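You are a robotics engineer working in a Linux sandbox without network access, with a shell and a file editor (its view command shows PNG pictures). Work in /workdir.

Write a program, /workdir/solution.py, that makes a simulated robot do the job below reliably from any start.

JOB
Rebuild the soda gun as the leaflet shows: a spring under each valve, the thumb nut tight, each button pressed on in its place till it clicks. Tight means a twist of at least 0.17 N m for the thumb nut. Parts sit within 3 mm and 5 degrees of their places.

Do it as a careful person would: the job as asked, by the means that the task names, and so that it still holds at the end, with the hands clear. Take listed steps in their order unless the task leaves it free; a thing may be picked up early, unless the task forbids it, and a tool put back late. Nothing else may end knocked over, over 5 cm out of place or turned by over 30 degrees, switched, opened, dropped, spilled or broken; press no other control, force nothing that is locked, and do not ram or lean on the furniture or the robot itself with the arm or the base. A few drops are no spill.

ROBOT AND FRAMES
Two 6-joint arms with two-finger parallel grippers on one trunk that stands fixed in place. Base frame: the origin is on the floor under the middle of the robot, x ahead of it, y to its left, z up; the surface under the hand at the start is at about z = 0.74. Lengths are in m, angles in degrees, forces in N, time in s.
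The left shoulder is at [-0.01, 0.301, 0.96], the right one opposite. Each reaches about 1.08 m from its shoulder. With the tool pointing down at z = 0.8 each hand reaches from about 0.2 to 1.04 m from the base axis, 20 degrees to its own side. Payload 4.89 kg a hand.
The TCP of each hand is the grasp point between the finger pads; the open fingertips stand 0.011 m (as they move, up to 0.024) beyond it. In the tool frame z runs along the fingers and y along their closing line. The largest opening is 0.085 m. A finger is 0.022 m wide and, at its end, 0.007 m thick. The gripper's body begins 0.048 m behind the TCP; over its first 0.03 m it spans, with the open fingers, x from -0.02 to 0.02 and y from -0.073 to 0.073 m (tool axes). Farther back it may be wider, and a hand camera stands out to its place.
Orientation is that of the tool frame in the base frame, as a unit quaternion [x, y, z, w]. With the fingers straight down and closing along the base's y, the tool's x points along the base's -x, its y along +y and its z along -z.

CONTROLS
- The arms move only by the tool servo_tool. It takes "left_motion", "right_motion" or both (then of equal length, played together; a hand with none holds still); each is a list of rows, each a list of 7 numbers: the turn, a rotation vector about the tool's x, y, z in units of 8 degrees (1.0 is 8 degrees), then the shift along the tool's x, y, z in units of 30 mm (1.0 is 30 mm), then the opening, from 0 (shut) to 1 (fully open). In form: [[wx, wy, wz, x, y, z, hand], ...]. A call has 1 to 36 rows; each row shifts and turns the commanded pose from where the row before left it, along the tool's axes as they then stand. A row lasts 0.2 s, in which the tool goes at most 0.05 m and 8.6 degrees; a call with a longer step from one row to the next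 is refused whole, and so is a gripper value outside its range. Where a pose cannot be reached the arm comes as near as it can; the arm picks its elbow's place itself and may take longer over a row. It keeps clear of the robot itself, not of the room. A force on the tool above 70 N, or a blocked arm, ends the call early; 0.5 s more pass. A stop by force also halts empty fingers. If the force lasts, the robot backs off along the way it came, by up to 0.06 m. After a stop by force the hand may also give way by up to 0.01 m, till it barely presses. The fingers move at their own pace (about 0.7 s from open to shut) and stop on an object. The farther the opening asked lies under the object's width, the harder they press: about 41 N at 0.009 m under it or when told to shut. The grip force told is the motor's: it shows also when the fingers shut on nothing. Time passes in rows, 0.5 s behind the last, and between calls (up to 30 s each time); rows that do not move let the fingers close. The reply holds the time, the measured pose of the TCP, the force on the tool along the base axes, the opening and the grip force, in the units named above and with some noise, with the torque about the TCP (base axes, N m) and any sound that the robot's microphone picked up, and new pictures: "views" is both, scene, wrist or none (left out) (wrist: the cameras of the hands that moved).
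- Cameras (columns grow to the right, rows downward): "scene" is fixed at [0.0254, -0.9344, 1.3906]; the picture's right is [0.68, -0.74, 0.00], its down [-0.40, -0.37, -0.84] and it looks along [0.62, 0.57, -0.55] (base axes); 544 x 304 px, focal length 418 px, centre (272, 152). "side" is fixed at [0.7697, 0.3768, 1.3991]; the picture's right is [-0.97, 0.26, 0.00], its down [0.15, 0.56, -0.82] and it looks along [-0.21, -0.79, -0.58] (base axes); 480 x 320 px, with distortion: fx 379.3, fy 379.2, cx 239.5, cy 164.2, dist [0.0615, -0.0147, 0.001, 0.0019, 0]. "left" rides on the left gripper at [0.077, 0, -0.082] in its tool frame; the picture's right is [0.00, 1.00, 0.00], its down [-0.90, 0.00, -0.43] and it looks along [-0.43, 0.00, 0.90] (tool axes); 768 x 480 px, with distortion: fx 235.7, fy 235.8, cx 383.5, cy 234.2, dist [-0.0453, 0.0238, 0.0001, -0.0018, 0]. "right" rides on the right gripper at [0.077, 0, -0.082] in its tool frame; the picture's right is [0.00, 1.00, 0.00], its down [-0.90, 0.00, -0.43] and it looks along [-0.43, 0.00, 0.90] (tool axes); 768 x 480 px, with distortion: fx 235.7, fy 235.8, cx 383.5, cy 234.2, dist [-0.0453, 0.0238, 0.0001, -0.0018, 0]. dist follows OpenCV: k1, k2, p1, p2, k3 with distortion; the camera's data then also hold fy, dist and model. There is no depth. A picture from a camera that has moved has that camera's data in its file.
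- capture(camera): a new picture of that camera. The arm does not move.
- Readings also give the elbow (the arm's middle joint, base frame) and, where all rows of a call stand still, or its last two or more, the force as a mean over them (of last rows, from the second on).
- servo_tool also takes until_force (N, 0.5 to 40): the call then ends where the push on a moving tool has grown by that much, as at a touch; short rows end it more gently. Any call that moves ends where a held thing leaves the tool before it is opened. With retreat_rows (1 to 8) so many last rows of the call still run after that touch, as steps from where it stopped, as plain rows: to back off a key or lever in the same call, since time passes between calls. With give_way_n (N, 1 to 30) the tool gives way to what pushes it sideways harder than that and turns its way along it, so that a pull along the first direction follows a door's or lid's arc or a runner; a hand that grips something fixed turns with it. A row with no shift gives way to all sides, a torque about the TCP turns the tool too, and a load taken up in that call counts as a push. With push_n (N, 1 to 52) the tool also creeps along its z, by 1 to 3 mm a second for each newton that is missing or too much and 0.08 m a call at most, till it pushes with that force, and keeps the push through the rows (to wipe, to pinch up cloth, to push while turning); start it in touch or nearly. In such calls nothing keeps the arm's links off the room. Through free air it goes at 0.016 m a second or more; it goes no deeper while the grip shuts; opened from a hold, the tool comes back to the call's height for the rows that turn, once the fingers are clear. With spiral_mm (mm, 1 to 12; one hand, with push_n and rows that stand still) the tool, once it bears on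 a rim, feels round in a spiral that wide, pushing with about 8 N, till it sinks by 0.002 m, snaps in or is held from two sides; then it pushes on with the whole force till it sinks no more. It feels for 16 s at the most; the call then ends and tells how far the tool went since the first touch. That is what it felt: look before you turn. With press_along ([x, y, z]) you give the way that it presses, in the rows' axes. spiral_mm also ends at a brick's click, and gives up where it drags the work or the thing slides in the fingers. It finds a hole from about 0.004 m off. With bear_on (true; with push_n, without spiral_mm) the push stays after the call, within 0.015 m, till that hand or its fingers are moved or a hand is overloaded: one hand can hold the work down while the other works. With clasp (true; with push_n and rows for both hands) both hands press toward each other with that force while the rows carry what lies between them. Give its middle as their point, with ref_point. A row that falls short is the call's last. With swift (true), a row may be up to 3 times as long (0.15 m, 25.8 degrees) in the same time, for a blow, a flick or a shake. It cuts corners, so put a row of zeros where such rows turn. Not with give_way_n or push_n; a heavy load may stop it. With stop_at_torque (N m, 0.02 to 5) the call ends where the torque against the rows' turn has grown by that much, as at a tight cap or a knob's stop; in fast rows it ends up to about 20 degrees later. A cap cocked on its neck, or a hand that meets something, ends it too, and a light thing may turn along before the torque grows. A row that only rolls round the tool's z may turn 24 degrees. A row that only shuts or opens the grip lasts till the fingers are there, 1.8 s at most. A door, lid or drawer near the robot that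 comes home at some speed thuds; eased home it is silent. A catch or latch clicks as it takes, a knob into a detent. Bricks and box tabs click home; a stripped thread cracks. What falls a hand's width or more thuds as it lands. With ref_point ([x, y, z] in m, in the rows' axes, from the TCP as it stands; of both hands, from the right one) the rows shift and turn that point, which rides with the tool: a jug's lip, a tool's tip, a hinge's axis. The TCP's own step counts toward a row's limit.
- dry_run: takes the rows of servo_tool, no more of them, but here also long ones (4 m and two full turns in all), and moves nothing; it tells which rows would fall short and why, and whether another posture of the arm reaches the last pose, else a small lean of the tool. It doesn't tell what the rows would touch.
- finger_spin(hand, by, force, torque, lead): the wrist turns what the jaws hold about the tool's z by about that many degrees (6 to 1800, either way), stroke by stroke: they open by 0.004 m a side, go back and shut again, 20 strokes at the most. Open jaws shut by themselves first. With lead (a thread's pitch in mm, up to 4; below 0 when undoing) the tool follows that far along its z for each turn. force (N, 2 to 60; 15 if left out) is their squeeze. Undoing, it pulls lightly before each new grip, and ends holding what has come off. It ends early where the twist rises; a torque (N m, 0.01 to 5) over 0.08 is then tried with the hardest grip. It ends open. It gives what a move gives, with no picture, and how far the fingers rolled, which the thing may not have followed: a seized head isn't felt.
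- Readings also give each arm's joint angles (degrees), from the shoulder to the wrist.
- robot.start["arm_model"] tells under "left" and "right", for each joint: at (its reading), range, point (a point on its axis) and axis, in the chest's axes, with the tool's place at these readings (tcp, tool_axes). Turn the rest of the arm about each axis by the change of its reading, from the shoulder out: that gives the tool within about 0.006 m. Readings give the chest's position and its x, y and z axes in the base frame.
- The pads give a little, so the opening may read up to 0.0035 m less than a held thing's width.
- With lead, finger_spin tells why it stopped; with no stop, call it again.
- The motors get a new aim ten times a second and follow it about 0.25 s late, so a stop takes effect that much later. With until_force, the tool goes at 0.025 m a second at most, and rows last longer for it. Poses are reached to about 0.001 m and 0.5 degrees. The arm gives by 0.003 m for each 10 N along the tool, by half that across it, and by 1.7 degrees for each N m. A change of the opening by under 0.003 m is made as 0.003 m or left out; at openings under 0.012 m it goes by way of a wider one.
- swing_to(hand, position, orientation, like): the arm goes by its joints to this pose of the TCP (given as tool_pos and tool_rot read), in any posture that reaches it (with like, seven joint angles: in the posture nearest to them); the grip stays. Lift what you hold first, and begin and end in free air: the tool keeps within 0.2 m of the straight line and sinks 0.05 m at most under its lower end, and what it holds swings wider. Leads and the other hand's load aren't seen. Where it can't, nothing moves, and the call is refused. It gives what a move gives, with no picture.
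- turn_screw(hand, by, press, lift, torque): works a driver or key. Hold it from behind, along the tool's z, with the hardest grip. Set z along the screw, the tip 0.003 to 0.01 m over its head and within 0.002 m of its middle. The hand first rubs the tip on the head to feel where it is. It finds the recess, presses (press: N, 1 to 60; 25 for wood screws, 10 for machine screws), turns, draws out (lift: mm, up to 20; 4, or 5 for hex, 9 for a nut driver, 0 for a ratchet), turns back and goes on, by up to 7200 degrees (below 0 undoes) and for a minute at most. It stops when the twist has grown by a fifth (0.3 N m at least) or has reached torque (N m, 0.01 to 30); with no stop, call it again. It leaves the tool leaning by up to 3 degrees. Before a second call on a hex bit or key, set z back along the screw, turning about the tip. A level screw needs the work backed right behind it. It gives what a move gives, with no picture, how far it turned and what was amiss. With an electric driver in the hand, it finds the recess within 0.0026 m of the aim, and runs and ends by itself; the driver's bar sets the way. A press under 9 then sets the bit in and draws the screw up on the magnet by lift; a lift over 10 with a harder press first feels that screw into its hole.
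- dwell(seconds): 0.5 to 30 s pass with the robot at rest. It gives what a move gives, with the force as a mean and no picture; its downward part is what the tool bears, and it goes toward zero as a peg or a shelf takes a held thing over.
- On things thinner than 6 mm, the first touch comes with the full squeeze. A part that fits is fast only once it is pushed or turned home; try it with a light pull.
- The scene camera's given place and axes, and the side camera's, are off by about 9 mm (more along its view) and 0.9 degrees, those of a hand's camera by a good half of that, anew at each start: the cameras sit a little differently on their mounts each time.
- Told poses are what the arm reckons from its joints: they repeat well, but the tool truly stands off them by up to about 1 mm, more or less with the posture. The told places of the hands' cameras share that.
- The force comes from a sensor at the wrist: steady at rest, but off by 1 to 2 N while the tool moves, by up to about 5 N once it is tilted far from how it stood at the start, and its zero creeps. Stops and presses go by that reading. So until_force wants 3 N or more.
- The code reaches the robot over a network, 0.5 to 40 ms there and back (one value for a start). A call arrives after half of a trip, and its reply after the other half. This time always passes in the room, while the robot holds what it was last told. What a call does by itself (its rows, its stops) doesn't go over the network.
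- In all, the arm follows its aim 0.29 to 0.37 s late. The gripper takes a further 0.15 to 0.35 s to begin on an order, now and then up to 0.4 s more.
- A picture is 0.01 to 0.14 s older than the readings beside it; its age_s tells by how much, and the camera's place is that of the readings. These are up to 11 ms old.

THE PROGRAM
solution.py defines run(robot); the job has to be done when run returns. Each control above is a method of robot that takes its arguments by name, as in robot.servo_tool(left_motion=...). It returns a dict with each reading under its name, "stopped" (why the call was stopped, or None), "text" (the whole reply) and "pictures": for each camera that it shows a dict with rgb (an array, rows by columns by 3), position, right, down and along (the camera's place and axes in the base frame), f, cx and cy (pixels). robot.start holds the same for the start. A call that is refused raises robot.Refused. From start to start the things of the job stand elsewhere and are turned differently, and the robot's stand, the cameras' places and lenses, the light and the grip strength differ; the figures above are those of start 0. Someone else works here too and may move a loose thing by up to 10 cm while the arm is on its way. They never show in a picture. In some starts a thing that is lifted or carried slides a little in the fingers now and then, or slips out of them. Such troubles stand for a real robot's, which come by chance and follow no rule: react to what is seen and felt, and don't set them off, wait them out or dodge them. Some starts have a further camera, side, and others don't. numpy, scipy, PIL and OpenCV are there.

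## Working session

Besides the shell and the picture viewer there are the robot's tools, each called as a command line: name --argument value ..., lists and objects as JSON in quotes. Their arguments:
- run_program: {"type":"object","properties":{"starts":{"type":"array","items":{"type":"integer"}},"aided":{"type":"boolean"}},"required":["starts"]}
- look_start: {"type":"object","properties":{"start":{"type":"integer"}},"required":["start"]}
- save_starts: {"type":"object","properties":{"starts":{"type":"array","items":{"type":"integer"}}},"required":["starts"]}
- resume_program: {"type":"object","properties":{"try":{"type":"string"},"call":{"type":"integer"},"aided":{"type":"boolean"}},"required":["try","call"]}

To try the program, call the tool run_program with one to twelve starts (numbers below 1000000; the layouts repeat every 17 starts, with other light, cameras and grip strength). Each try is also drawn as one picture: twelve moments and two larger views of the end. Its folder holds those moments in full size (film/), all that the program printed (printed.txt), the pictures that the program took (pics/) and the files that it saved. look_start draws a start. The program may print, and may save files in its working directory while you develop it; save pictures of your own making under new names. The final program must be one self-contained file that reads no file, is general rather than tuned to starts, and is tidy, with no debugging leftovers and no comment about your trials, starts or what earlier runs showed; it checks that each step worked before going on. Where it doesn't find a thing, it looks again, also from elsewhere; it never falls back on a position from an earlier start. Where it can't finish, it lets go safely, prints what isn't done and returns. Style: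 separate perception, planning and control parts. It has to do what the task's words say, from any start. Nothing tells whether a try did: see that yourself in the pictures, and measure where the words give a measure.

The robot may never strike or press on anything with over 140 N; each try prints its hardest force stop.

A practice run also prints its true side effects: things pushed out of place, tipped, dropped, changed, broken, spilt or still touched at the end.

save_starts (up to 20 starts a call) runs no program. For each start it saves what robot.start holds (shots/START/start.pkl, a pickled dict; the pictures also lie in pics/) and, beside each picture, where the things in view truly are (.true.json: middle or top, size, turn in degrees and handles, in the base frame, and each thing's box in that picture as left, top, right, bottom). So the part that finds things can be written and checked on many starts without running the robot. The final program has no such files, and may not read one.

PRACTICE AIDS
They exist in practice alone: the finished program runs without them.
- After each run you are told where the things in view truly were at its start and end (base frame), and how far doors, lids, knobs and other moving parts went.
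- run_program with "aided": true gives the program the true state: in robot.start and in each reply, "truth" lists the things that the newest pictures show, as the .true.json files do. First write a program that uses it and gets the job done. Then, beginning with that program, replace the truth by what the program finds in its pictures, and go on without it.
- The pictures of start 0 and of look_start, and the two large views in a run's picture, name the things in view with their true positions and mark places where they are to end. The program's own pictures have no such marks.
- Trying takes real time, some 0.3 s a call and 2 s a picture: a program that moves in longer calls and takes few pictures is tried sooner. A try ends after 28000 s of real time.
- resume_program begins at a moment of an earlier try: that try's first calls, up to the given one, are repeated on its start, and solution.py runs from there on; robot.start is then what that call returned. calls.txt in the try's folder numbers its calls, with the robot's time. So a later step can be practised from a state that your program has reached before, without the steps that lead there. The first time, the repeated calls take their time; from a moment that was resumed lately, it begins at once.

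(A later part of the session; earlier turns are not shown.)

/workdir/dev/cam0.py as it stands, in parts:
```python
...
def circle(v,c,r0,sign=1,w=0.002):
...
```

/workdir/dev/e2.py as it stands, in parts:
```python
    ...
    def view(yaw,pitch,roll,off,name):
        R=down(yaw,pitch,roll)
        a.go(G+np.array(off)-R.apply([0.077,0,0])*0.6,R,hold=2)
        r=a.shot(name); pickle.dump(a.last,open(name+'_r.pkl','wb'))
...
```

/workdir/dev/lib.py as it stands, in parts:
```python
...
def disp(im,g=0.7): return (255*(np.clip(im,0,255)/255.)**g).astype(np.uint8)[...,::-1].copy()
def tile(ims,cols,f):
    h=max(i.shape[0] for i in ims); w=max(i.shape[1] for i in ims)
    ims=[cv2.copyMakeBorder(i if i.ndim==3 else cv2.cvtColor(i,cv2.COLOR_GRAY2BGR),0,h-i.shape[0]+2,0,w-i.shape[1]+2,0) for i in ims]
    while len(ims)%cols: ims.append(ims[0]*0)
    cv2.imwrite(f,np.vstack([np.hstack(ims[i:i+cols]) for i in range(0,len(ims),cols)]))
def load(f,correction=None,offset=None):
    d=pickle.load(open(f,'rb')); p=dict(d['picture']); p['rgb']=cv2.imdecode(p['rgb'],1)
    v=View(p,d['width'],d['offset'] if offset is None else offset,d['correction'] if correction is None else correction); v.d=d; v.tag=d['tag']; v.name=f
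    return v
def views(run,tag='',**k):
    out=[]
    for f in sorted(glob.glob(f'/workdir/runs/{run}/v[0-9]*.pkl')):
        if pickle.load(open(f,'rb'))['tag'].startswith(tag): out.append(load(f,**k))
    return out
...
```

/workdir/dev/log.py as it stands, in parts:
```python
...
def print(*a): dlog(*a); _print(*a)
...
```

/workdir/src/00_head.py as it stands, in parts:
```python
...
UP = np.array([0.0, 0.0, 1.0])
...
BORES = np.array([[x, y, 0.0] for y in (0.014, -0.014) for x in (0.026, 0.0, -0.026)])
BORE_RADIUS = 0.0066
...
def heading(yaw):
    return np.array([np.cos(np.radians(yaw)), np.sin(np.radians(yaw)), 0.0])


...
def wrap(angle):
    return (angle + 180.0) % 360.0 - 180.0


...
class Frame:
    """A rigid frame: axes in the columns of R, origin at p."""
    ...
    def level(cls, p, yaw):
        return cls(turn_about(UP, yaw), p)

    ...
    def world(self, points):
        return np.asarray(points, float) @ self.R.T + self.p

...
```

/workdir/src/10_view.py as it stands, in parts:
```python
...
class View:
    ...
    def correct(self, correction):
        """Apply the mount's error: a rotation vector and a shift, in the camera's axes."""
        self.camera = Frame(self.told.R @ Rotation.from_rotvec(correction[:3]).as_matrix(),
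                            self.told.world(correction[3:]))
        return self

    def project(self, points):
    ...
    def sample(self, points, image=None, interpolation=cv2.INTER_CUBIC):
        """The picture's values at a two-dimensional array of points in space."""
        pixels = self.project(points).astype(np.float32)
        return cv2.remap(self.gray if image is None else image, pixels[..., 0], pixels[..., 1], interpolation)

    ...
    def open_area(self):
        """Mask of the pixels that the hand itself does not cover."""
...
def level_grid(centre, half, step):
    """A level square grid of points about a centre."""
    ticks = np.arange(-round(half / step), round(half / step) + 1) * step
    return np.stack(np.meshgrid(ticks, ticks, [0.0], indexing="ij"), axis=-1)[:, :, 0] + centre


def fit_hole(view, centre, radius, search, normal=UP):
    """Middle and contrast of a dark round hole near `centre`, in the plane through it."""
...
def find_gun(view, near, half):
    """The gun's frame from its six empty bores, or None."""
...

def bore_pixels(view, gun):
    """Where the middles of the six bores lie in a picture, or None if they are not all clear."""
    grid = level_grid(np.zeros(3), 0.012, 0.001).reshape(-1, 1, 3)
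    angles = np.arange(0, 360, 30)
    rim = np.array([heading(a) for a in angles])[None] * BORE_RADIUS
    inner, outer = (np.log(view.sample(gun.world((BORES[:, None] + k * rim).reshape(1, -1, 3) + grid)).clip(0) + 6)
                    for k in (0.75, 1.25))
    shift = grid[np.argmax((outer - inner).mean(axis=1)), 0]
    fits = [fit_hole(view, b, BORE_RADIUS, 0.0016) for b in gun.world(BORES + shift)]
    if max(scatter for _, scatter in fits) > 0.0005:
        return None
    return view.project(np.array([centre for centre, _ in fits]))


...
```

run_program --starts '[1026,1027,1028,1029,1030,1031,1032,1033,1034,1035,1036]' --aided true

```text
start 1026: the program ran to its end; ended at 59 s after 43 calls; force stops 0; side effects: none; picture: runs/014_start1026/film.png
truly, at the start (base frame, m): valve spring middle [0.626, -0.167, 0.748], turned 143.0 degrees; valve spool middle [0.967, -0.053, 0.754], turned 2.0 degrees; valve spring middle [0.903, -0.137, 0.748], turned 38.0 degrees; valve spool middle [1.038, -0.045, 0.754], turned -31.0 degrees; valve spring middle [0.735, -0.034, 0.748], turned 88.0 degrees; valve spool middle [0.932, -0.302, 0.754], turned 32.0 degrees; valve spring middle [0.922, -0.047, 0.748], turned -48.0 degrees; valve spool middle [0.769, -0.014, 0.754], turned 51.0 degrees; valve spring middle [0.738, -0.237, 0.756], turned -43.0 degrees; valve spool middle [0.644, -0.379, 0.754], turned 68.0 degrees; valve spring middle [0.673, -0.423, 0.748], turned 112.0 degrees; valve spool middle [0.846, -0.592, 0.754], turned -45.0 degrees; button plate middle [0.836, -0.079, 0.756], turned 5.0 degrees; thumb nut middle [0.578, -0.443, 0.748], turned -136.0 degrees; white push button middle [0.764, -0.372, 0.747], turned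 -22.0 degrees; yellow push button middle [0.786, -0.17, 0.747], turned -15.0 degrees
truly, at the end (base frame, m): valve spring middle [0.626, -0.167, 0.748], turned 143.0 degrees; valve spool middle [0.967, -0.053, 0.754], turned 2.0 degrees; valve spring middle [0.903, -0.137, 0.748], turned 38.0 degrees; valve spool middle [1.038, -0.045, 0.754], turned -31.0 degrees; valve spring middle [0.735, -0.034, 0.748], turned 88.0 degrees; valve spool middle [0.932, -0.302, 0.754], turned 32.0 degrees; valve spring middle [0.922, -0.047, 0.748], turned -48.0 degrees; valve spool middle [0.769, -0.014, 0.754], turned 51.0 degrees; valve spring middle [0.738, -0.237, 0.756], turned -43.0 degrees; valve spool middle [0.644, -0.379, 0.754], turned 68.0 degrees; valve spring middle [0.673, -0.423, 0.748], turned 112.0 degrees; valve spool middle [0.846, -0.592, 0.754], turned -45.0 degrees; button plate middle [0.836, -0.079, 0.756], turned 5.0 degrees; thumb nut middle [0.578, -0.443, 0.748], turned -136.0 degrees; white push button middle [0.764, -0.372, 0.747], turned -22.0 degrees; yellow push button middle [0.786, -0.17, 0.747], turned -15.0 degrees
cal [0.5313 0.164  0.3953] [ 0.8853 -6.9326  1.1095] [ 0.8403 -0.2183  0.826 ] -90.17289435436095 9.575824243287872

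start 1027: the program ran to its end; ended at 60 s after 43 calls; force stops 0; side effects: none; picture: runs/014_start1027/film.png
truly, at the start (base frame, m): valve spring middle [0.766, -0.297, 0.748], turned 84.0 degrees; valve spool middle [0.899, -0.14, 0.754], turned -63.0 degrees; valve spring middle [0.929, -0.28, 0.748], turned 40.0 degrees; valve spool middle [0.761, -0.115, 0.754], turned -75.0 degrees; valve spring middle [0.909, -0.237, 0.748], turned -110.0 degrees; valve spool middle [0.623, -0.483, 0.754], turned 143.0 degrees; valve spring middle [0.593, -0.085, 0.748], turned 125.0 degrees; valve spool middle [0.73, -0.012, 0.754], turned 84.0 degrees; valve spring middle [0.914, -0.196, 0.748], turned -2.0 degrees; valve spool middle [0.801, -0.655, 0.754], turned -13.0 degrees; valve spring middle [0.694, -0.49, 0.748], turned 176.0 degrees; valve spool middle [0.646, -0.568, 0.754], turned 7.0 degrees; button plate middle [0.866, -0.052, 0.756], turned -24.0 degrees; thumb nut middle [0.819, -0.537, 0.748], turned 60.0 degrees; white push button middle [0.581, -0.12, 0.747], turned 39.0 degrees; yellow push button middle [0.925, -0.434, 0.747], turned -161.0 degrees
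truly, at the end (base frame, m): valve spring middle [0.766, -0.297, 0.748], turned 84.0 degrees; valve spool middle [0.899, -0.14, 0.754], turned -63.0 degrees; valve spring middle [0.929, -0.28, 0.748], turned 40.0 degrees; valve spool middle [0.761, -0.115, 0.754], turned -75.0 degrees; valve spring middle [0.909, -0.237, 0.748], turned -110.0 degrees; valve spool middle [0.623, -0.483, 0.754], turned 143.0 degrees; valve spring middle [0.593, -0.085, 0.748], turned 125.0 degrees; valve spool middle [0.73, -0.012, 0.754], turned 84.0 degrees; valve spring middle [0.914, -0.196, 0.748], turned -2.0 degrees; valve spool middle [0.801, -0.655, 0.754], turned -13.0 degrees; valve spring middle [0.694, -0.49, 0.748], turned 176.0 degrees; valve spool middle [0.646, -0.568, 0.754], turned 7.0 degrees; button plate middle [0.866, -0.052, 0.756], turned -24.0 degrees; thumb nut middle [0.819, -0.537, 0.748], turned 60.0 degrees; white push button middle [0.581, -0.12, 0.747], turned 39.0 degrees; yellow push button middle [0.925, -0.434, 0.747], turned -161.0 degrees
cal [-0.2791 -0.0326 -0.0177] [ -2.98    -1.1729 -12.7877] [ 0.839  -0.2191  0.8255] -90.11521135331705 0.9073502759251203

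start 1028: the program ran to its end; ended at 59 s after 43 calls; force stops 0; side effects: none; picture: runs/014_start1028/film.png
truly, at the start (base frame, m): valve spring middle [0.714, -0.181, 0.748], turned -105.0 degrees; valve spool middle [0.875, -0.131, 0.754], turned -113.0 degrees; valve spring middle [0.717, -0.078, 0.748], turned -59.0 degrees; valve spool middle [0.895, -0.184, 0.754], turned 72.0 degrees; valve spring middle [0.689, -0.393, 0.748], turned 107.0 degrees; valve spool middle [0.554, -0.143, 0.754], turned 31.0 degrees; valve spring middle [0.622, -0.007, 0.748], turned -44.0 degrees; valve spool middle [0.535, -0.358, 0.754], turned -19.0 degrees; valve spring middle [0.54, -0.315, 0.748], turned 153.0 degrees; valve spool middle [0.518, -0.27, 0.754], turned 163.0 degrees; valve spring middle [0.589, 0.014, 0.748], turned 73.0 degrees; valve spool middle [0.647, -0.394, 0.754], turned -146.0 degrees; button plate middle [0.782, -0.01, 0.756], turned 13.0 degrees; thumb nut middle [0.753, -0.534, 0.748], turned -170.0 degrees; white push button middle [0.826, -0.413, 0.747], turned -73.0 degrees; yellow push button middle [0.861, -0.273, 0.747], turned -51.0 degrees
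truly, at the end (base frame, m): valve spring middle [0.714, -0.181, 0.748], turned -105.0 degrees; valve spool middle [0.875, -0.131, 0.754], turned -113.0 degrees; valve spring middle [0.717, -0.078, 0.748], turned -59.0 degrees; valve spool middle [0.895, -0.184, 0.754], turned 72.0 degrees; valve spring middle [0.689, -0.393, 0.748], turned 107.0 degrees; valve spool middle [0.554, -0.143, 0.754], turned 31.0 degrees; valve spring middle [0.622, -0.007, 0.748], turned -44.0 degrees; valve spool middle [0.535, -0.358, 0.754], turned -19.0 degrees; valve spring middle [0.54, -0.315, 0.748], turned 153.0 degrees; valve spool middle [0.518, -0.27, 0.754], turned 163.0 degrees; valve spring middle [0.589, 0.014, 0.748], turned 73.0 degrees; valve spool middle [0.647, -0.394, 0.754], turned -146.0 degrees; button plate middle [0.782, -0.01, 0.756], turned 13.0 degrees; thumb nut middle [0.753, -0.534, 0.748], turned -170.0 degrees; white push button middle [0.826, -0.413, 0.747], turned -73.0 degrees; yellow push button middle [0.861, -0.273, 0.747], turned -51.0 degrees
cal [ 0.074   0.1136 -0.3022] [ 2.8696  2.3472 -6.9041] [ 0.7898 -0.1686  0.8251] -89.9017584234521 0.11755212647801017

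start 1029: the program ran to its end; ended at 61 s after 43 calls; force stops 0; side effects: none; picture: runs/014_start1029/film.png
truly, at the start (base frame, m): valve spring middle [0.546, -0.11, 0.748], turned -144.0 degrees; valve spool middle [0.444, -0.315, 0.754], turned 63.0 degrees; valve spring middle [0.767, -0.222, 0.748], turned 124.0 degrees; valve spool middle [0.812, -0.259, 0.754], turned 51.0 degrees; valve spring middle [0.833, -0.546, 0.748], turned 74.0 degrees; valve spool middle [0.479, -0.304, 0.754], turned -27.0 degrees; valve spring middle [0.666, -0.39, 0.748], turned 108.0 degrees; valve spool middle [0.557, -0.158, 0.754], turned -69.0 degrees; valve spring middle [0.534, -0.553, 0.748], turned 168.0 degrees; valve spool middle [0.677, -0.231, 0.754], turned 167.0 degrees; valve spring middle [0.684, -0.554, 0.748], turned -32.0 degrees; valve spool middle [0.661, -0.346, 0.754], turned 57.0 degrees; button plate middle [0.722, -0.142, 0.756], turned 26.0 degrees; thumb nut middle [0.699, -0.651, 0.748], turned -72.0 degrees; white push button middle [0.833, -0.338, 0.747], turned 72.0 degrees; yellow push button middle [0.462, -0.363, 0.747], turned -46.0 degrees
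truly, at the end (base frame, m): valve spring middle [0.546, -0.11, 0.748], turned -144.0 degrees; valve spool middle [0.444, -0.315, 0.754], turned 63.0 degrees; valve spring middle [0.767, -0.222, 0.748], turned 124.0 degrees; valve spool middle [0.812, -0.259, 0.754], turned 51.0 degrees; valve spring middle [0.833, -0.546, 0.748], turned 74.0 degrees; valve spool middle [0.479, -0.304, 0.754], turned -27.0 degrees; valve spring middle [0.666, -0.39, 0.748], turned 108.0 degrees; valve spool middle [0.557, -0.158, 0.754], turned -69.0 degrees; valve spring middle [0.534, -0.553, 0.748], turned 168.0 degrees; valve spool middle [0.677, -0.231, 0.754], turned 167.0 degrees; valve spring middle [0.684, -0.554, 0.748], turned -32.0 degrees; valve spool middle [0.661, -0.346, 0.754], turned 57.0 degrees; button plate middle [0.722, -0.142, 0.756], turned 26.0 degrees; thumb nut middle [0.699, -0.651, 0.748], turned -72.0 degrees; white push button middle [0.833, -0.338, 0.747], turned 72.0 degrees; yellow push button middle [0.462, -0.363, 0.747], turned -46.0 degrees
cal [-0.3314  0.6933  0.1501] [0.0117 4.6798 1.3771] [ 0.7408 -0.319   0.8264] -90.00689518545352 0.14104104935328995

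start 1030: the program ran to its end; ended at 61 s after 43 calls; force stops 0; side effects: none; picture: runs/014_start1030/film.png
truly, at the start (base frame, m): valve spring middle [0.376, -0.291, 0.748], turned -29.0 degrees; valve spool middle [0.775, -0.221, 0.754], turned -87.0 degrees; valve spring middle [0.773, -0.092, 0.748], turned 101.0 degrees; valve spool middle [0.624, -0.381, 0.754], turned 60.0 degrees; valve spring middle [0.511, -0.496, 0.748], turned 113.0 degrees; valve spool middle [0.536, -0.447, 0.754], turned -156.0 degrees; valve spring middle [0.533, -0.054, 0.748], turned -95.0 degrees; valve spool middle [0.781, -0.054, 0.754], turned 52.0 degrees; valve spring middle [0.412, -0.227, 0.748], turned 112.0 degrees; valve spool middle [0.748, -0.252, 0.754], turned 58.0 degrees; valve spring middle [0.456, -0.367, 0.748], turned 31.0 degrees; valve spool middle [0.543, -0.573, 0.754], turned -27.0 degrees; button plate middle [0.683, -0.125, 0.756], turned 29.0 degrees; thumb nut middle [0.78, -0.516, 0.748], turned -31.0 degrees; white push button middle [0.61, -0.637, 0.747], turned 6.0 degrees; yellow push button middle [0.609, -0.27, 0.747], turned 69.0 degrees
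truly, at the end (base frame, m): valve spring middle [0.376, -0.291, 0.748], turned -29.0 degrees; valve spool middle [0.775, -0.221, 0.754], turned -87.0 degrees; valve spring middle [0.773, -0.092, 0.748], turned 101.0 degrees; valve spool middle [0.624, -0.381, 0.754], turned 60.0 degrees; valve spring middle [0.511, -0.496, 0.748], turned 113.0 degrees; valve spool middle [0.536, -0.447, 0.754], turned -156.0 degrees; valve spring middle [0.533, -0.054, 0.748], turned -95.0 degrees; valve spool middle [0.781, -0.054, 0.754], turned 52.0 degrees; valve spring middle [0.412, -0.227, 0.748], turned 112.0 degrees; valve spool middle [0.748, -0.252, 0.754], turned 58.0 degrees; valve spring middle [0.456, -0.367, 0.748], turned 31.0 degrees; valve spool middle [0.543, -0.573, 0.754], turned -27.0 degrees; button plate middle [0.683, -0.125, 0.756], turned 29.0 degrees; thumb nut middle [0.78, -0.516, 0.748], turned -31.0 degrees; white push button middle [0.61, -0.637, 0.747], turned 6.0 degrees; yellow push button middle [0.609, -0.27, 0.747], turned 69.0 degrees
cal [0.2112 0.4618 0.2692] [-3.3112  0.5658  0.0248] [ 0.6899 -0.2688  0.8253] -89.85099018156438 0.1812577391790858

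start 1031: the program ran to its end; ended at 60 s after 43 calls; force stops 0; side effects: none; picture: runs/014_start1031/film.png
truly, at the start (base frame, m): valve spring middle [0.623, 0.039, 0.748], turned 117.0 degrees; valve spool middle [0.514, -0.369, 0.754], turned -29.0 degrees; valve spring middle [0.429, -0.249, 0.748], turned 159.0 degrees; valve spool middle [0.503, -0.14, 0.754], turned -111.0 degrees; valve spring middle [0.48, -0.029, 0.748], turned 64.0 degrees; valve spool middle [0.663, -0.285, 0.754], turned 163.0 degrees; valve spring middle [0.667, 0.001, 0.748], turned -9.0 degrees; valve spool middle [0.561, 0.012, 0.754], turned 62.0 degrees; valve spring middle [0.511, -0.336, 0.748], turned -118.0 degrees; valve spool middle [0.655, -0.323, 0.754], turned 4.0 degrees; valve spring middle [0.662, -0.175, 0.748], turned 119.0 degrees; valve spool middle [0.645, -0.51, 0.754], turned -8.0 degrees; button plate middle [0.766, 0.008, 0.756], turned -21.0 degrees; thumb nut middle [0.621, -0.434, 0.748], turned -6.0 degrees; white push button middle [0.833, -0.256, 0.747], turned 173.0 degrees; yellow push button middle [0.597, -0.348, 0.747], turned -57.0 degrees
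truly, at the end (base frame, m): valve spring middle [0.623, 0.039, 0.748], turned 117.0 degrees; valve spool middle [0.514, -0.369, 0.754], turned -29.0 degrees; valve spring middle [0.429, -0.249, 0.748], turned 159.0 degrees; valve spool middle [0.503, -0.14, 0.754], turned -111.0 degrees; valve spring middle [0.48, -0.029, 0.748], turned 64.0 degrees; valve spool middle [0.663, -0.285, 0.754], turned 163.0 degrees; valve spring middle [0.667, 0.001, 0.748], turned -9.0 degrees; valve spool middle [0.561, 0.012, 0.754], turned 62.0 degrees; valve spring middle [0.511, -0.336, 0.748], turned -118.0 degrees; valve spool middle [0.655, -0.323, 0.754], turned 4.0 degrees; valve spring middle [0.662, -0.175, 0.748], turned 119.0 degrees; valve spool middle [0.645, -0.51, 0.754], turned -8.0 degrees; button plate middle [0.766, 0.008, 0.756], turned -21.0 degrees; thumb nut middle [0.621, -0.434, 0.748], turned -6.0 degrees; white push button middle [0.833, -0.256, 0.747], turned 173.0 degrees; yellow push button middle [0.597, -0.348, 0.747], turned -57.0 degrees
cal [0.4088 0.1347 0.1648] [-0.3306  6.987   1.2681] [ 0.7401 -0.169   0.8251] -89.99043898814514 0.15993135443829762

start 1032: the program ran to its end; ended at 60 s after 43 calls; force stops 0; side effects: none; picture: runs/014_start1032/film.png
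truly, at the start (base frame, m): valve spring middle [0.513, -0.081, 0.748], turned -96.0 degrees; valve spool middle [0.864, -0.11, 0.754], turned 68.0 degrees; valve spring middle [0.554, -0.088, 0.748], turned -109.0 degrees; valve spool middle [0.804, -0.067, 0.754], turned 73.0 degrees; valve spring middle [0.512, -0.395, 0.748], turned 44.0 degrees; valve spool middle [0.711, -0.311, 0.754], turned 40.0 degrees; valve spring middle [0.507, -0.33, 0.748], turned 116.0 degrees; valve spool middle [0.851, -0.247, 0.754], turned 13.0 degrees; valve spring middle [0.67, -0.36, 0.748], turned -102.0 degrees; valve spool middle [0.858, -0.212, 0.754], turned 157.0 degrees; valve spring middle [0.786, -0.417, 0.748], turned -81.0 degrees; valve spool middle [0.737, -0.071, 0.754], turned 38.0 degrees; button plate middle [0.767, -0.009, 0.756], turned 7.0 degrees; thumb nut middle [0.718, -0.429, 0.748], turned 59.0 degrees; white push button middle [0.614, -0.517, 0.747], turned -138.0 degrees; yellow push button middle [0.715, -0.229, 0.747], turned -133.0 degrees
truly, at the end (base frame, m): valve spring middle [0.513, -0.081, 0.748], turned -96.0 degrees; valve spool middle [0.864, -0.11, 0.754], turned 68.0 degrees; valve spring middle [0.554, -0.088, 0.748], turned -109.0 degrees; valve spool middle [0.804, -0.067, 0.754], turned 73.0 degrees; valve spring middle [0.512, -0.395, 0.748], turned 44.0 degrees; valve spool middle [0.711, -0.311, 0.754], turned 40.0 degrees; valve spring middle [0.507, -0.33, 0.748], turned 116.0 degrees; valve spool middle [0.851, -0.247, 0.754], turned 13.0 degrees; valve spring middle [0.67, -0.36, 0.748], turned -102.0 degrees; valve spool middle [0.858, -0.212, 0.754], turned 157.0 degrees; valve spring middle [0.786, -0.417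, 0.748], turned -81.0 degrees; valve spool middle [0.737, -0.071, 0.754], turned 38.0 degrees; button plate middle [0.767, -0.009, 0.756], turned 7.0 degrees; thumb nut middle [0.718, -0.429, 0.748], turned 59.0 degrees; white push button middle [0.614, -0.517, 0.747], turned -138.0 degrees; yellow push button middle [0.715, -0.229, 0.747], turned -133.0 degrees
cal [ 0.0838 -0.0567 -0.3494] [-3.3919  2.1305 -9.3612] [ 0.7898 -0.1686  0.8262] -90.09919038367316 0.19534074736796403

start 1033: the program ran to its end; ended at 61 s after 43 calls; force stops 0; side effects: none; picture: runs/014_start1033/film.png
truly, at the start (base frame, m): valve spring middle [0.619, -0.269, 0.748], turned 104.0 degrees; valve spool middle [0.793, -0.098, 0.754], turned -134.0 degrees; valve spring middle [0.68, -0.584, 0.748], turned -176.0 degrees; valve spool middle [0.97, -0.448, 0.754], turned 100.0 degrees; valve spring middle [0.78, -0.574, 0.748], turned -48.0 degrees; valve spool middle [0.731, -0.513, 0.754], turned -40.0 degrees; valve spring middle [0.811, -0.149, 0.748], turned 9.0 degrees; valve spool middle [0.773, -0.492, 0.754], turned -156.0 degrees; valve spring middle [0.821, -0.485, 0.748], turned -154.0 degrees; valve spool middle [0.764, -0.685, 0.754], turned -52.0 degrees; valve spring middle [0.814, -0.31, 0.748], turned -13.0 degrees; valve spool middle [0.974, -0.396, 0.754], turned -84.0 degrees; button plate middle [0.896, -0.182, 0.756], turned 7.0 degrees; thumb nut middle [0.867, -0.579, 0.748], turned -108.0 degrees; white push button middle [0.972, -0.252, 0.747], turned -150.0 degrees; yellow push button middle [0.969, -0.362, 0.747], turned 134.0 degrees
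truly, at the end (base frame, m): valve spring middle [0.619, -0.269, 0.748], turned 104.0 degrees; valve spool middle [0.793, -0.098, 0.754], turned -134.0 degrees; valve spring middle [0.68, -0.584, 0.748], turned -176.0 degrees; valve spool middle [0.97, -0.448, 0.754], turned 100.0 degrees; valve spring middle [0.78, -0.574, 0.748], turned -48.0 degrees; valve spool middle [0.731, -0.513, 0.754], turned -40.0 degrees; valve spring middle [0.811, -0.149, 0.748], turned 9.0 degrees; valve spool middle [0.773, -0.492, 0.754], turned -156.0 degrees; valve spring middle [0.821, -0.485, 0.748], turned -154.0 degrees; valve spool middle [0.764, -0.685, 0.754], turned -52.0 degrees; valve spring middle [0.814, -0.31, 0.748], turned -13.0 degrees; valve spool middle [0.974, -0.396, 0.754], turned -84.0 degrees; button plate middle [0.896, -0.182, 0.756], turned 7.0 degrees; thumb nut middle [0.867, -0.579, 0.748], turned -108.0 degrees; white push button middle [0.972, -0.252, 0.747], turned -150.0 degrees; yellow push button middle [0.969, -0.362, 0.747], turned 134.0 degrees
cal [ 0.0825  0.2602 -0.5174] [-2.1481  5.5923 -0.6463] [ 0.8903 -0.3187  0.8392] -90.12579809516953 0.0841233787831132

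start 1034: the program ran to its end; ended at 58 s after 43 calls; force stops 0; side effects: none; picture: runs/014_start1034/film.png
truly, at the start (base frame, m): valve spring middle [0.434, -0.373, 0.748], turned 29.0 degrees; valve spool middle [0.611, -0.473, 0.754], turned -35.0 degrees; valve spring middle [0.571, -0.501, 0.748], turned -130.0 degrees; valve spool middle [0.861, -0.154, 0.754], turned -71.0 degrees; valve spring middle [0.578, -0.637, 0.748], turned 124.0 degrees; valve spool middle [0.885, -0.19, 0.754], turned -72.0 degrees; valve spring middle [0.466, -0.438, 0.748], turned 156.0 degrees; valve spool middle [0.467, -0.208, 0.754], turned 53.0 degrees; valve spool middle [0.661, -0.494, 0.754], turned 54.0 degrees; valve spring middle [0.526, -0.272, 0.748], turned 77.0 degrees; valve spool middle [0.615, -0.145, 0.754], turned 121.0 degrees; button plate middle [0.73, -0.172, 0.756], turned -20.0 degrees; thumb nut middle [0.571, -0.546, 0.748], turned 14.0 degrees; white push button middle [0.667, -0.277, 0.747], turned -103.0 degrees; yellow push button middle [0.484, -0.245, 0.747], turned -45.0 degrees; red push button middle [0.493, -0.4, 0.747], turned 151.0 degrees
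truly, at the end (base frame, m): valve spring middle [0.434, -0.373, 0.748], turned 29.0 degrees; valve spool middle [0.611, -0.473, 0.754], turned -35.0 degrees; valve spring middle [0.571, -0.501, 0.748], turned -130.0 degrees; valve spool middle [0.861, -0.154, 0.754], turned -71.0 degrees; valve spring middle [0.578, -0.637, 0.748], turned 124.0 degrees; valve spool middle [0.885, -0.19, 0.754], turned -72.0 degrees; valve spring middle [0.466, -0.438, 0.748], turned 156.0 degrees; valve spool middle [0.467, -0.208, 0.754], turned 53.0 degrees; valve spool middle [0.661, -0.494, 0.754], turned 54.0 degrees; valve spring middle [0.526, -0.272, 0.748], turned 77.0 degrees; valve spool middle [0.615, -0.145, 0.754], turned 121.0 degrees; button plate middle [0.73, -0.172, 0.756], turned -20.0 degrees; thumb nut middle [0.571, -0.546, 0.748], turned 14.0 degrees; white push button middle [0.667, -0.277, 0.747], turned -103.0 degrees; yellow push button middle [0.484, -0.245, 0.747], turned -45.0 degrees; red push button middle [0.493, -0.4, 0.747], turned 151.0 degrees
cal [0.0404 0.2098 0.1973] [-0.8032 -0.4782  5.9793] [ 0.74   -0.3181  0.8255] -90.0004811938944 0.14062756758701114

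start 1035: the program ran to its end; ended at 62 s after 43 calls; force stops 0; side effects: none; picture: runs/014_start1035/film.png
truly, at the start (base frame, m): valve spring middle [0.472, -0.157, 0.748], turned -68.0 degrees; valve spool middle [0.663, -0.173, 0.754], turned -8.0 degrees; valve spring middle [0.836, -0.009, 0.748], turned 127.0 degrees; valve spool middle [0.609, -0.405, 0.754], turned -160.0 degrees; valve spring middle [0.803, -0.307, 0.746], turned 87.0 degrees; valve spool middle [0.546, 0.022, 0.754], turned 44.0 degrees; valve spring middle [0.507, 0.013, 0.748], turned 53.0 degrees; valve spool middle [0.668, -0.353, 0.754], turned -38.0 degrees; valve spring middle [0.819, -0.192, 0.748], turned -96.0 degrees; valve spool middle [0.469, -0.106, 0.754], turned 123.0 degrees; valve spring middle [0.609, 0.003, 0.748], turned -31.0 degrees; valve spool middle [0.49, -0.314, 0.754], turned -83.0 degrees; button plate middle [0.713, -0.024, 0.756], turned -7.0 degrees; thumb nut middle [0.547, -0.381, 0.748], turned -96.0 degrees; white push button middle [0.559, -0.328, 0.747], turned -128.0 degrees; yellow push button middle [0.543, -0.495, 0.747], turned 154.0 degrees
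truly, at the end (base frame, m): valve spring middle [0.472, -0.157, 0.748], turned -68.0 degrees; valve spool middle [0.663, -0.173, 0.754], turned -8.0 degrees; valve spring middle [0.836, -0.009, 0.748], turned 127.0 degrees; valve spool middle [0.609, -0.405, 0.754], turned -160.0 degrees; valve spring middle [0.803, -0.307, 0.746], turned 87.0 degrees; valve spool middle [0.546, 0.022, 0.754], turned 44.0 degrees; valve spring middle [0.507, 0.013, 0.748], turned 53.0 degrees; valve spool middle [0.668, -0.353, 0.754], turned -38.0 degrees; valve spring middle [0.819, -0.192, 0.748], turned -96.0 degrees; valve spool middle [0.469, -0.106, 0.754], turned 123.0 degrees; valve spring middle [0.609, 0.003, 0.748], turned -31.0 degrees; valve spool middle [0.49, -0.314, 0.754], turned -83.0 degrees; button plate middle [0.713, -0.024, 0.756], turned -7.0 degrees; thumb nut middle [0.547, -0.381, 0.748], turned -96.0 degrees; white push button middle [0.559, -0.328, 0.747], turned -128.0 degrees; yellow push button middle [0.543, -0.495, 0.747], turned 154.0 degrees
cal [0.0394 0.0768 0.2091] [ 2.6876 -3.4499 -3.4389] [ 0.7397 -0.1683  0.8255] -89.96120939456644 0.09297153712134763

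start 1036: the program ran to its end; ended at 59 s after 43 calls; force stops 0; side effects: none; picture: runs/014_start1036/film.png
truly, at the start (base frame, m): valve spring middle [0.767, -0.114, 0.748], turned 86.0 degrees; valve spool middle [0.605, -0.146, 0.754], turned -93.0 degrees; valve spring middle [0.616, -0.001, 0.748], turned 16.0 degrees; valve spool middle [0.765, -0.154, 0.754], turned 18.0 degrees; valve spring middle [0.67, 0.012, 0.748], turned -129.0 degrees; valve spool middle [0.644, -0.369, 0.754], turned -62.0 degrees; valve spring middle [0.923, -0.206, 0.748], turned -101.0 degrees; valve spool middle [0.598, -0.265, 0.754], turned 171.0 degrees; valve spring middle [0.783, -0.27, 0.748], turned -139.0 degrees; valve spool middle [0.684, -0.316, 0.754], turned 176.0 degrees; valve spring middle [0.693, -0.441, 0.748], turned 43.0 degrees; valve spool middle [0.897, -0.081, 0.754], turned -85.0 degrees; button plate middle [0.818, -0.005, 0.756], turned 5.0 degrees; thumb nut middle [0.776, -0.441, 0.748], turned -143.0 degrees; white push button middle [0.915, -0.164, 0.747], turned -80.0 degrees; yellow push button middle [0.684, -0.384, 0.747], turned 32.0 degrees
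truly, at the end (base frame, m): valve spring middle [0.767, -0.114, 0.748], turned 86.0 degrees; valve spool middle [0.605, -0.146, 0.754], turned -93.0 degrees; valve spring middle [0.616, -0.001, 0.748], turned 16.0 degrees; valve spool middle [0.765, -0.154, 0.754], turned 18.0 degrees; valve spring middle [0.67, 0.012, 0.748], turned -129.0 degrees; valve spool middle [0.644, -0.369, 0.754], turned -62.0 degrees; valve spring middle [0.923, -0.206, 0.748], turned -101.0 degrees; valve spool middle [0.598, -0.265, 0.754], turned 171.0 degrees; valve spring middle [0.783, -0.27, 0.748], turned -139.0 degrees; valve spool middle [0.684, -0.316, 0.754], turned 176.0 degrees; valve spring middle [0.693, -0.441, 0.748], turned 43.0 degrees; valve spool middle [0.897, -0.081, 0.754], turned -85.0 degrees; button plate middle [0.818, -0.005, 0.756], turned 5.0 degrees; thumb nut middle [0.776, -0.441, 0.748], turned -143.0 degrees; white push button middle [0.915, -0.164, 0.747], turned -80.0 degrees; yellow push button middle [0.684, -0.384, 0.747], turned 32.0 degrees
cal [-0.8236 -0.519   0.1111] [ 6.5994 -1.2929 -1.3391] [ 0.8399 -0.1687  0.8255] -90.01822161852589 0.12483482762318683
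```

```bash
cd /workdir; sed -n 9,28p runs/014_start1033/log.txt | cut -c1-330; cat > dev/t3.py <<'E'
exec(open('/workdir/dev/lib.py').read())
ims=[]
for run in('014_start1026','014_start1027'):
    off,c,gp,gy=pickle.load(open(f'runs/{run}/cal.pkl','rb'))
    for v in views(run,'cal',offset=off):
        gun=Frame.level(gp,gy); px=bore_pixels(v,gun)
        im=disp(v.rgb)
        if px is not None:
            for u in px: cv2.circle(im,tuple(np.round(u).astype(int)),1,(0,0,255),-1)
        u=np.round(v.project(gp)).astype(int); ims.append(cv2.resize(im[max(0,u[1]-70):u[1]+70,u[0]-70:u[0]+70],None,fx=1.5,fy=1.5))
tile(ims,6,'/tmp/a.png')
E
python3 dev/t3.py
```

```text
  #9 servo  t15.0 p[0.8918, -0.3191, 1.0403] F[-0.3, -0.3, 0.1] T[0.03, -0.05, 0.0] w0.0851 f0 
  #10 servo  t16.7 p[0.9436, -0.3195, 0.9679] F[-0.1, 0.0, -0.3] T[0.0, -0.01, 0.0] w0.0851 f0 
  #11 look cal
  #12 servo  t20.3 p[0.8732, -0.3195, 0.9372] F[0.5, -0.4, -0.2] T[0.06, 0.07, 0.0] w0.0851 f0 
  #13 look cal
  #14 servo  t22.1 p[0.8239, -0.3797, 0.8974] F[0.5, 0.2, 0.6] T[-0.03, 0.08, -0.01] w0.0851 f0 
  #15 look cal
  #16 servo  t25.7 p[0.8738, -0.3198, 0.9181] F[-0.1, -0.5, 0.1] T[0.06, -0.02, 0.0] w0.0851 f0 
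  #17 look cal
  #18 servo  t29.3 p[0.8236, -0.2593, 0.8978] F[0.0, -0.7, 0.4] T[0.1, -0.02, 0.0] w0.0851 f0 
  #19 look cal
  #20 servo  t31.1 p[0.8735, -0.3201, 0.9373] F[0.1, 0.6, 0.2] T[-0.09, 0.02, -0.01] w0.0851 f0 
  #21 look cal
  #22 servo  t35.0 p[0.8737, -0.3198, 0.8792] F[-0.3, -0.4, 0.4] T[0.05, -0.04, 0.01] w0.0000 f21 
  #23 servo {'until_force': 4} t37.3 p[0.8738, -0.3199, 0.8632] F[0.4, -0.3, -0.4] T[0.04, 0.05, 0.0] w0.0000 f21 
  #24 servo  t38.6 p[0.8738, -0.3199, 0.8633] F[0.3, -0.2, -0.2] T[0.02, 0.04, 0.01] w0.0000 f21 
  #25 servo  t39.7 p[0.8735, -0.3198, 0.9371] F[0.0, -0.2, 0.2] T[0.04, 0.01, 0.0] w0.0000 f21 
  #26 servo  t42.0 p[0.9176, -0.1496, 0.9368] F[0.0, -0.3, 0.6] T[0.04, -0.02, 0.01] w0.0851 f0 
  #27 look survey
  #28 servo  t44.3 p[0.9177, -0.3701, 0.9368] F[-0.2, 0.4, -0.4] T[-0.05, -0.02, 0.01] w0.0851 f0 
```

View /tmp/a.png

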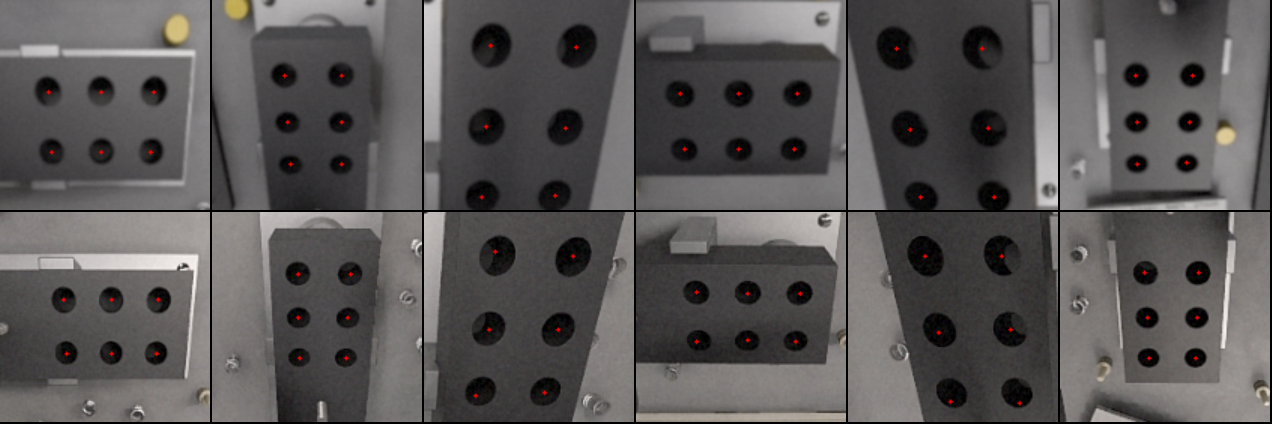

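```bash
cd /workdir; python3 - <<'E'
s=open('src/10_view.py').read()
i=s.index('def bore_pixels')
s=s[:i]+'''def bore_pixels(view, gun, reach):
    """Where the middles of the six bores lie in a picture, or None if they are not all clear."""
    shifts = np.concatenate([level_grid(UP * z, reach, 0.001).reshape(-1, 1, 3)
                             for z in np.linspace(-reach, reach, 7)])
    rim = np.array([heading(angle) for angle in range(0, 360, 30)]) * BORE_RADIUS
    inner, outer = (np.log(view.sample(gun.world((BORES[:, None] + k * rim).reshape(-1, 3) + shifts)).clip(0) + 6)
                    for k in (0.75, 1.25))
    shift = shifts[np.argmax((outer - inner).mean(axis=1)), 0]
    fits = [fit_hole(view, bore, BORE_RADIUS, 0.0016) for bore in gun.world(BORES + shift)]
    if max(scatter for _, scatter in fits) > 0.0005:
        return None
    return view.project(np.array([centre for centre, _ in fits]))


def calibrate(views, gun):
    """The camera mount's error and the gun's frame from pictures of the bores at several turns.

    The height of the gun's top face is taken as known.  Returns the correction,
    the frame and the residual in pixels.
    """
    def frame(q):
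        return Frame.level(gun.p + [q[6], q[7], 0.0], gun.yaw + np.degrees(q[8]))

    def residual(q, seen):
        bores = frame(q).world(BORES)
        misses = [(view.correct(q[:6]).project(bores) - pixels).ravel() for view, pixels in seen]
        return np.concatenate(misses + [5 * q[:3], 10 * q[3:6]])

    guess, error = np.zeros(9), np.inf
    for reach in (0.016, 0.004):
        seen = [(view, bore_pixels(view.correct(guess[:6]), frame(guess), reach)) for view in views]
        seen = [(view, pixels) for view, pixels in seen if pixels is not None]
        if len(seen) < 4:
            return guess[:6], frame(guess), np.inf
        fit = least_squares(residual, guess, args=(seen,), x_scale=1e-3, loss="soft_l1", f_scale=0.3)
        guess, error = fit.x, float(np.sqrt(np.mean(fit.fun ** 2)))
    return guess[:6], frame(guess), error
'''
open('src/10_view.py','w').write(s)
E
cat > dev/recal.py <<'E'
exec(open('/workdir/dev/lib.py').read())
import time
for run in sorted(os.listdir('runs')):
    if not run.startswith(('013','014')): continue
    off,c,gp,gy=pickle.load(open(f'runs/{run}/cal.pkl','rb'))
    t=time.time()
    g0=find_gun(views(run,'over',offset=off)[0],(0.75,-0.28),0.25)
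    c,g,r=calibrate(views(run,'cal',offset=off),Frame.level([*g0.p[:2],0.825],-90+wrap(g0.yaw+90)))
    print(run,np.round(g0.p-g.p,4),np.round(np.degrees(c[:3]),2),np.round(c[3:]*1000,1),g.p,round(g.yaw,2),round(r,3),round(time.time()-t,1))
    pickle.dump((off,c,g.p,g.yaw),open(f'runs/{run}/cal2.pkl','wb'))
E
python3 dev/recal.py
cat >> dev/lib.py <<'E'
RUNS=sorted(r for r in os.listdir('/workdir/runs') if r.startswith(('013','014')))
def calviews(run,tag):
    off,c,gp,gy=pickle.load(open(f'/workdir/runs/{run}/cal2.pkl','rb'))
    return views(run,tag,offset=off,correction=c),Frame.level(gp,gy)
E
cat > dev/t4.py <<'E'
exec(open('/workdir/dev/lib.py').read())
ims=[]
for run in [RUNS[int(a)] for a in sys.argv[1:]]:
    vs,gun=calviews(run,'survey'); vs+=calviews(run,'wide')[0]+calviews(run,'over')[0]
    st=0.0015
    X,Y=np.meshgrid(np.arange(1.2,0.3,-st),np.arange(0.3,-0.75,-st),indexing='ij'); P=np.stack([X,Y,X*0+0.745],-1)
    best=np.full(X.shape,1e9); out=np.zeros(X.shape+(3,),np.float32)
    for v in vs:
        m=v.sample(P,v.open_area(),cv2.INTER_NEAREST)>0; d=np.linalg.norm(P-v.camera.p,axis=-1); d[~m]=1e9
        im=v.sample(P,v.rgb); k=d<best; out[k]=im[k]; best[k]=d[k]
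    ims.append(disp(out))
tile(ims,2,'/tmp/a.png')
E
python3 dev/t4.py 0 6 15 13
```

```text
013_start1020 [-0.0037 -0.0024  0.    ] [-0.18 -0.27  0.24] [ 3.2 -0.3  5.2] [ 0.6899 -0.2692  0.825 ] -90.05 0.117 3.5
013_start1021 [0.0041 0.0024 0.    ] [0.35 0.32 0.11] [-3.6 -2.7  1. ] [ 0.6904 -0.2187  0.825 ] -89.94 0.073 3.1
013_start1022 [-0.0029 -0.0012  0.    ] [ 0.29  0.29 -0.15] [-2.6  6.3 -5.3] [ 0.7401 -0.1688  0.825 ] -89.97 0.102 3.2
013_start1023 [-0.0003 -0.0006  0.    ] [-0.08  0.34  0.21] [-1.6 -2.5  3.9] [ 0.6899 -0.269   0.825 ] -89.93 0.123 2.9
013_start1024 [-0.0052  0.0016  0.    ] [-0.15  0.5   0.2 ] [-3.5  2.4  7. ] [ 0.7406 -0.1698  0.825 ] -90.16 0.173 3.0
013_start1025 [ 0.0069 -0.002   0.    ] [-0.02 -0.08 -0.18] [ 1.4 -5.3 -8.7] [ 0.79  -0.22   0.825] -90.03 0.118 3.3
014_start1026 [ 0.0132 -0.0018  0.    ] [0.66 0.47 0.29] [ 0.2 -7.2  2.4] [ 0.8401 -0.2182  0.825 ] -89.99 0.147 3.0
014_start1027 [0.0011 0.0015 0.    ] [-0.31 -0.09 -0.07] [ -2.8  -1.4 -12.7] [ 0.8391 -0.2191  0.825 ] -90.09 0.097 3.1
014_start1028 [ 0.0002 -0.0055  0.    ] [ 0.07  0.11 -0.3 ] [ 2.9  2.3 -6.8] [ 0.7898 -0.1686  0.825 ] -89.91 0.114 3.1
014_start1029 [-0.0069 -0.0042  0.    ] [-0.34  0.7   0.15] [-0.   4.1  2.6] [ 0.7408 -0.319   0.825 ] -90.0 0.135 3.1
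014_start1030 [0.0009 0.0001 0.    ] [0.21 0.48 0.27] [-3.4  0.4  0.3] [ 0.6899 -0.2688  0.825 ] -89.85 0.173 3.4
014_start1031 [-0.0051 -0.0017  0.    ] [0.4  0.14 0.17] [-0.4  6.9  1.4] [ 0.7401 -0.169   0.825 ] -89.99 0.154 3.6
014_start1032 [0.0011 0.002  0.    ] [ 0.05 -0.03 -0.36] [-3.5  1.5 -8.4] [ 0.7899 -0.1687  0.825 ] -90.06 0.097 3.3
014_start1033 [ 0.0014 -0.0009  0.    ] [ 0.09  0.26 -0.52] [-2.2 -0.5 12.2] [ 0.8904 -0.3187  0.825 ] -90.13 0.089 3.7
014_start1034 [-0.001  -0.0012  0.    ] [0.04 0.2  0.19] [-0.8 -0.7  6.4] [ 0.74   -0.3181  0.825 ] -90.0 0.137 3.0
014_start1035 [ 0.0043 -0.0032  0.    ] [0.03 0.07 0.21] [ 2.7 -3.7 -3. ] [ 0.7397 -0.1683  0.825 ] -89.97 0.09 3.4
014_start1036 [-0.0048 -0.0041  0.    ] [-0.82 -0.52  0.11] [ 6.6 -1.5 -0.9] [ 0.8399 -0.1687  0.825 ] -90.01 0.12 2.6
```

View /tmp/a.png

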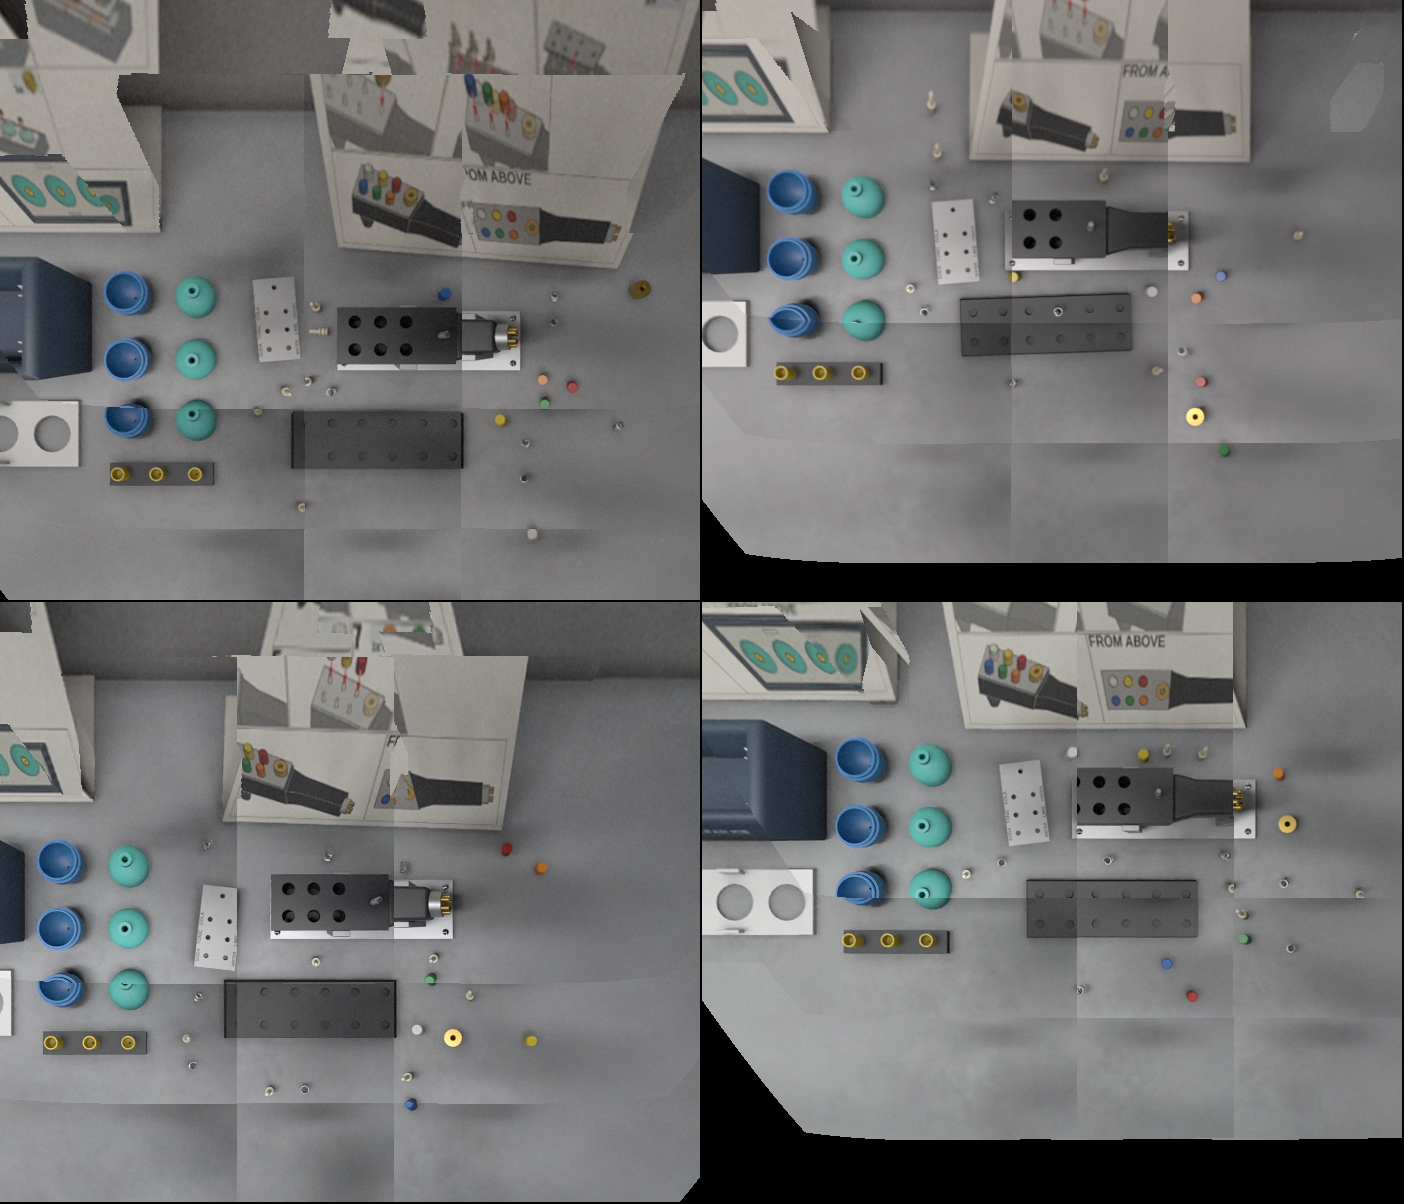

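```bash
cd /workdir; cat >> dev/lib.py <<'E'
def runtruth(run):
    out=[]
    for f in sorted(glob.glob(f'/workdir/runs/{run}/v[0-9]*.pkl')):
        for t in pickle.load(open(f,'rb')).get('truth') or []:
            if not any(o['name']==t['name'] and np.linalg.norm(np.array(o['centre'])-t['centre'])<0.006 for o in out): out.append(t)
    return out
E
cat > dev/t5.py <<'E'
exec(open('/workdir/dev/lib.py').read())
ims=[]; names={}
for run in RUNS:
    vs,gun=calviews(run,'survey'); T=runtruth(run)
    for t in T: names[t['name']]=names.get(t['name'],0)+1
    for t in T:
        if t['tilt']>5: print(run,t)
    if run in RUNS[:1]: print([t for t in T if t['name'] in('valve holder','soda gun','button plate')])
    for nm,k in(('valve spring',0),('valve spring',3),('valve spring',5),('valve spool',1),('white push button',0),('thumb nut',0),('orange push button',0),('yellow push button',0)):
        ts=[t for t in T if t['name']==nm]
        if len(ts)<=k: ims.append(np.zeros((80,80,3),np.uint8)); continue
        p=np.array(ts[k]['centre']); v=min(vs,key=lambda v:np.linalg.norm(v.camera.p+[0.05,0,0]-p))
        g=level_grid(p,0.02,0.0005)[::-1,::-1]; ims.append(disp(v.sample(g,v.rgb))[:80,:80])
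tile(ims,16,'/tmp/a.png'); print(names)
E
python3 dev/t5.py
```

```text
013_start1020 {'name': 'valve spool', 'centre': [0.704, -0.178, 0.746], 'size': [0.012, 0.012, 0.028], 'yaw': 178.0, 'tilt': 90, 'foot_top_z': [0.738, 0.754]}
[{'name': 'button plate', 'centre': [0.719, -0.11, 0.756], 'size': [0.117, 0.058, 0.005], 'yaw': 5.0, 'tilt': 0, 'foot_top_z': [0.754, 0.759]}]
013_start1021 {'name': 'valve spool', 'centre': [0.661, -0.132, 0.746], 'size': [0.012, 0.012, 0.028], 'yaw': 2.0, 'tilt': 90, 'foot_top_z': [0.738, 0.754]}
014_start1035 {'name': 'valve spring', 'centre': [0.803, -0.307, 0.746], 'size': [0.012, 0.012, 0.016], 'yaw': 87.0, 'tilt': 90, 'foot_top_z': [0.737, 0.754]}
{'valve spring': 102, 'valve spool': 102, 'button plate': 17, 'thumb nut': 17, 'white push button': 17, 'yellow push button': 17, 'red push button': 4, 'blue push button': 2}
```

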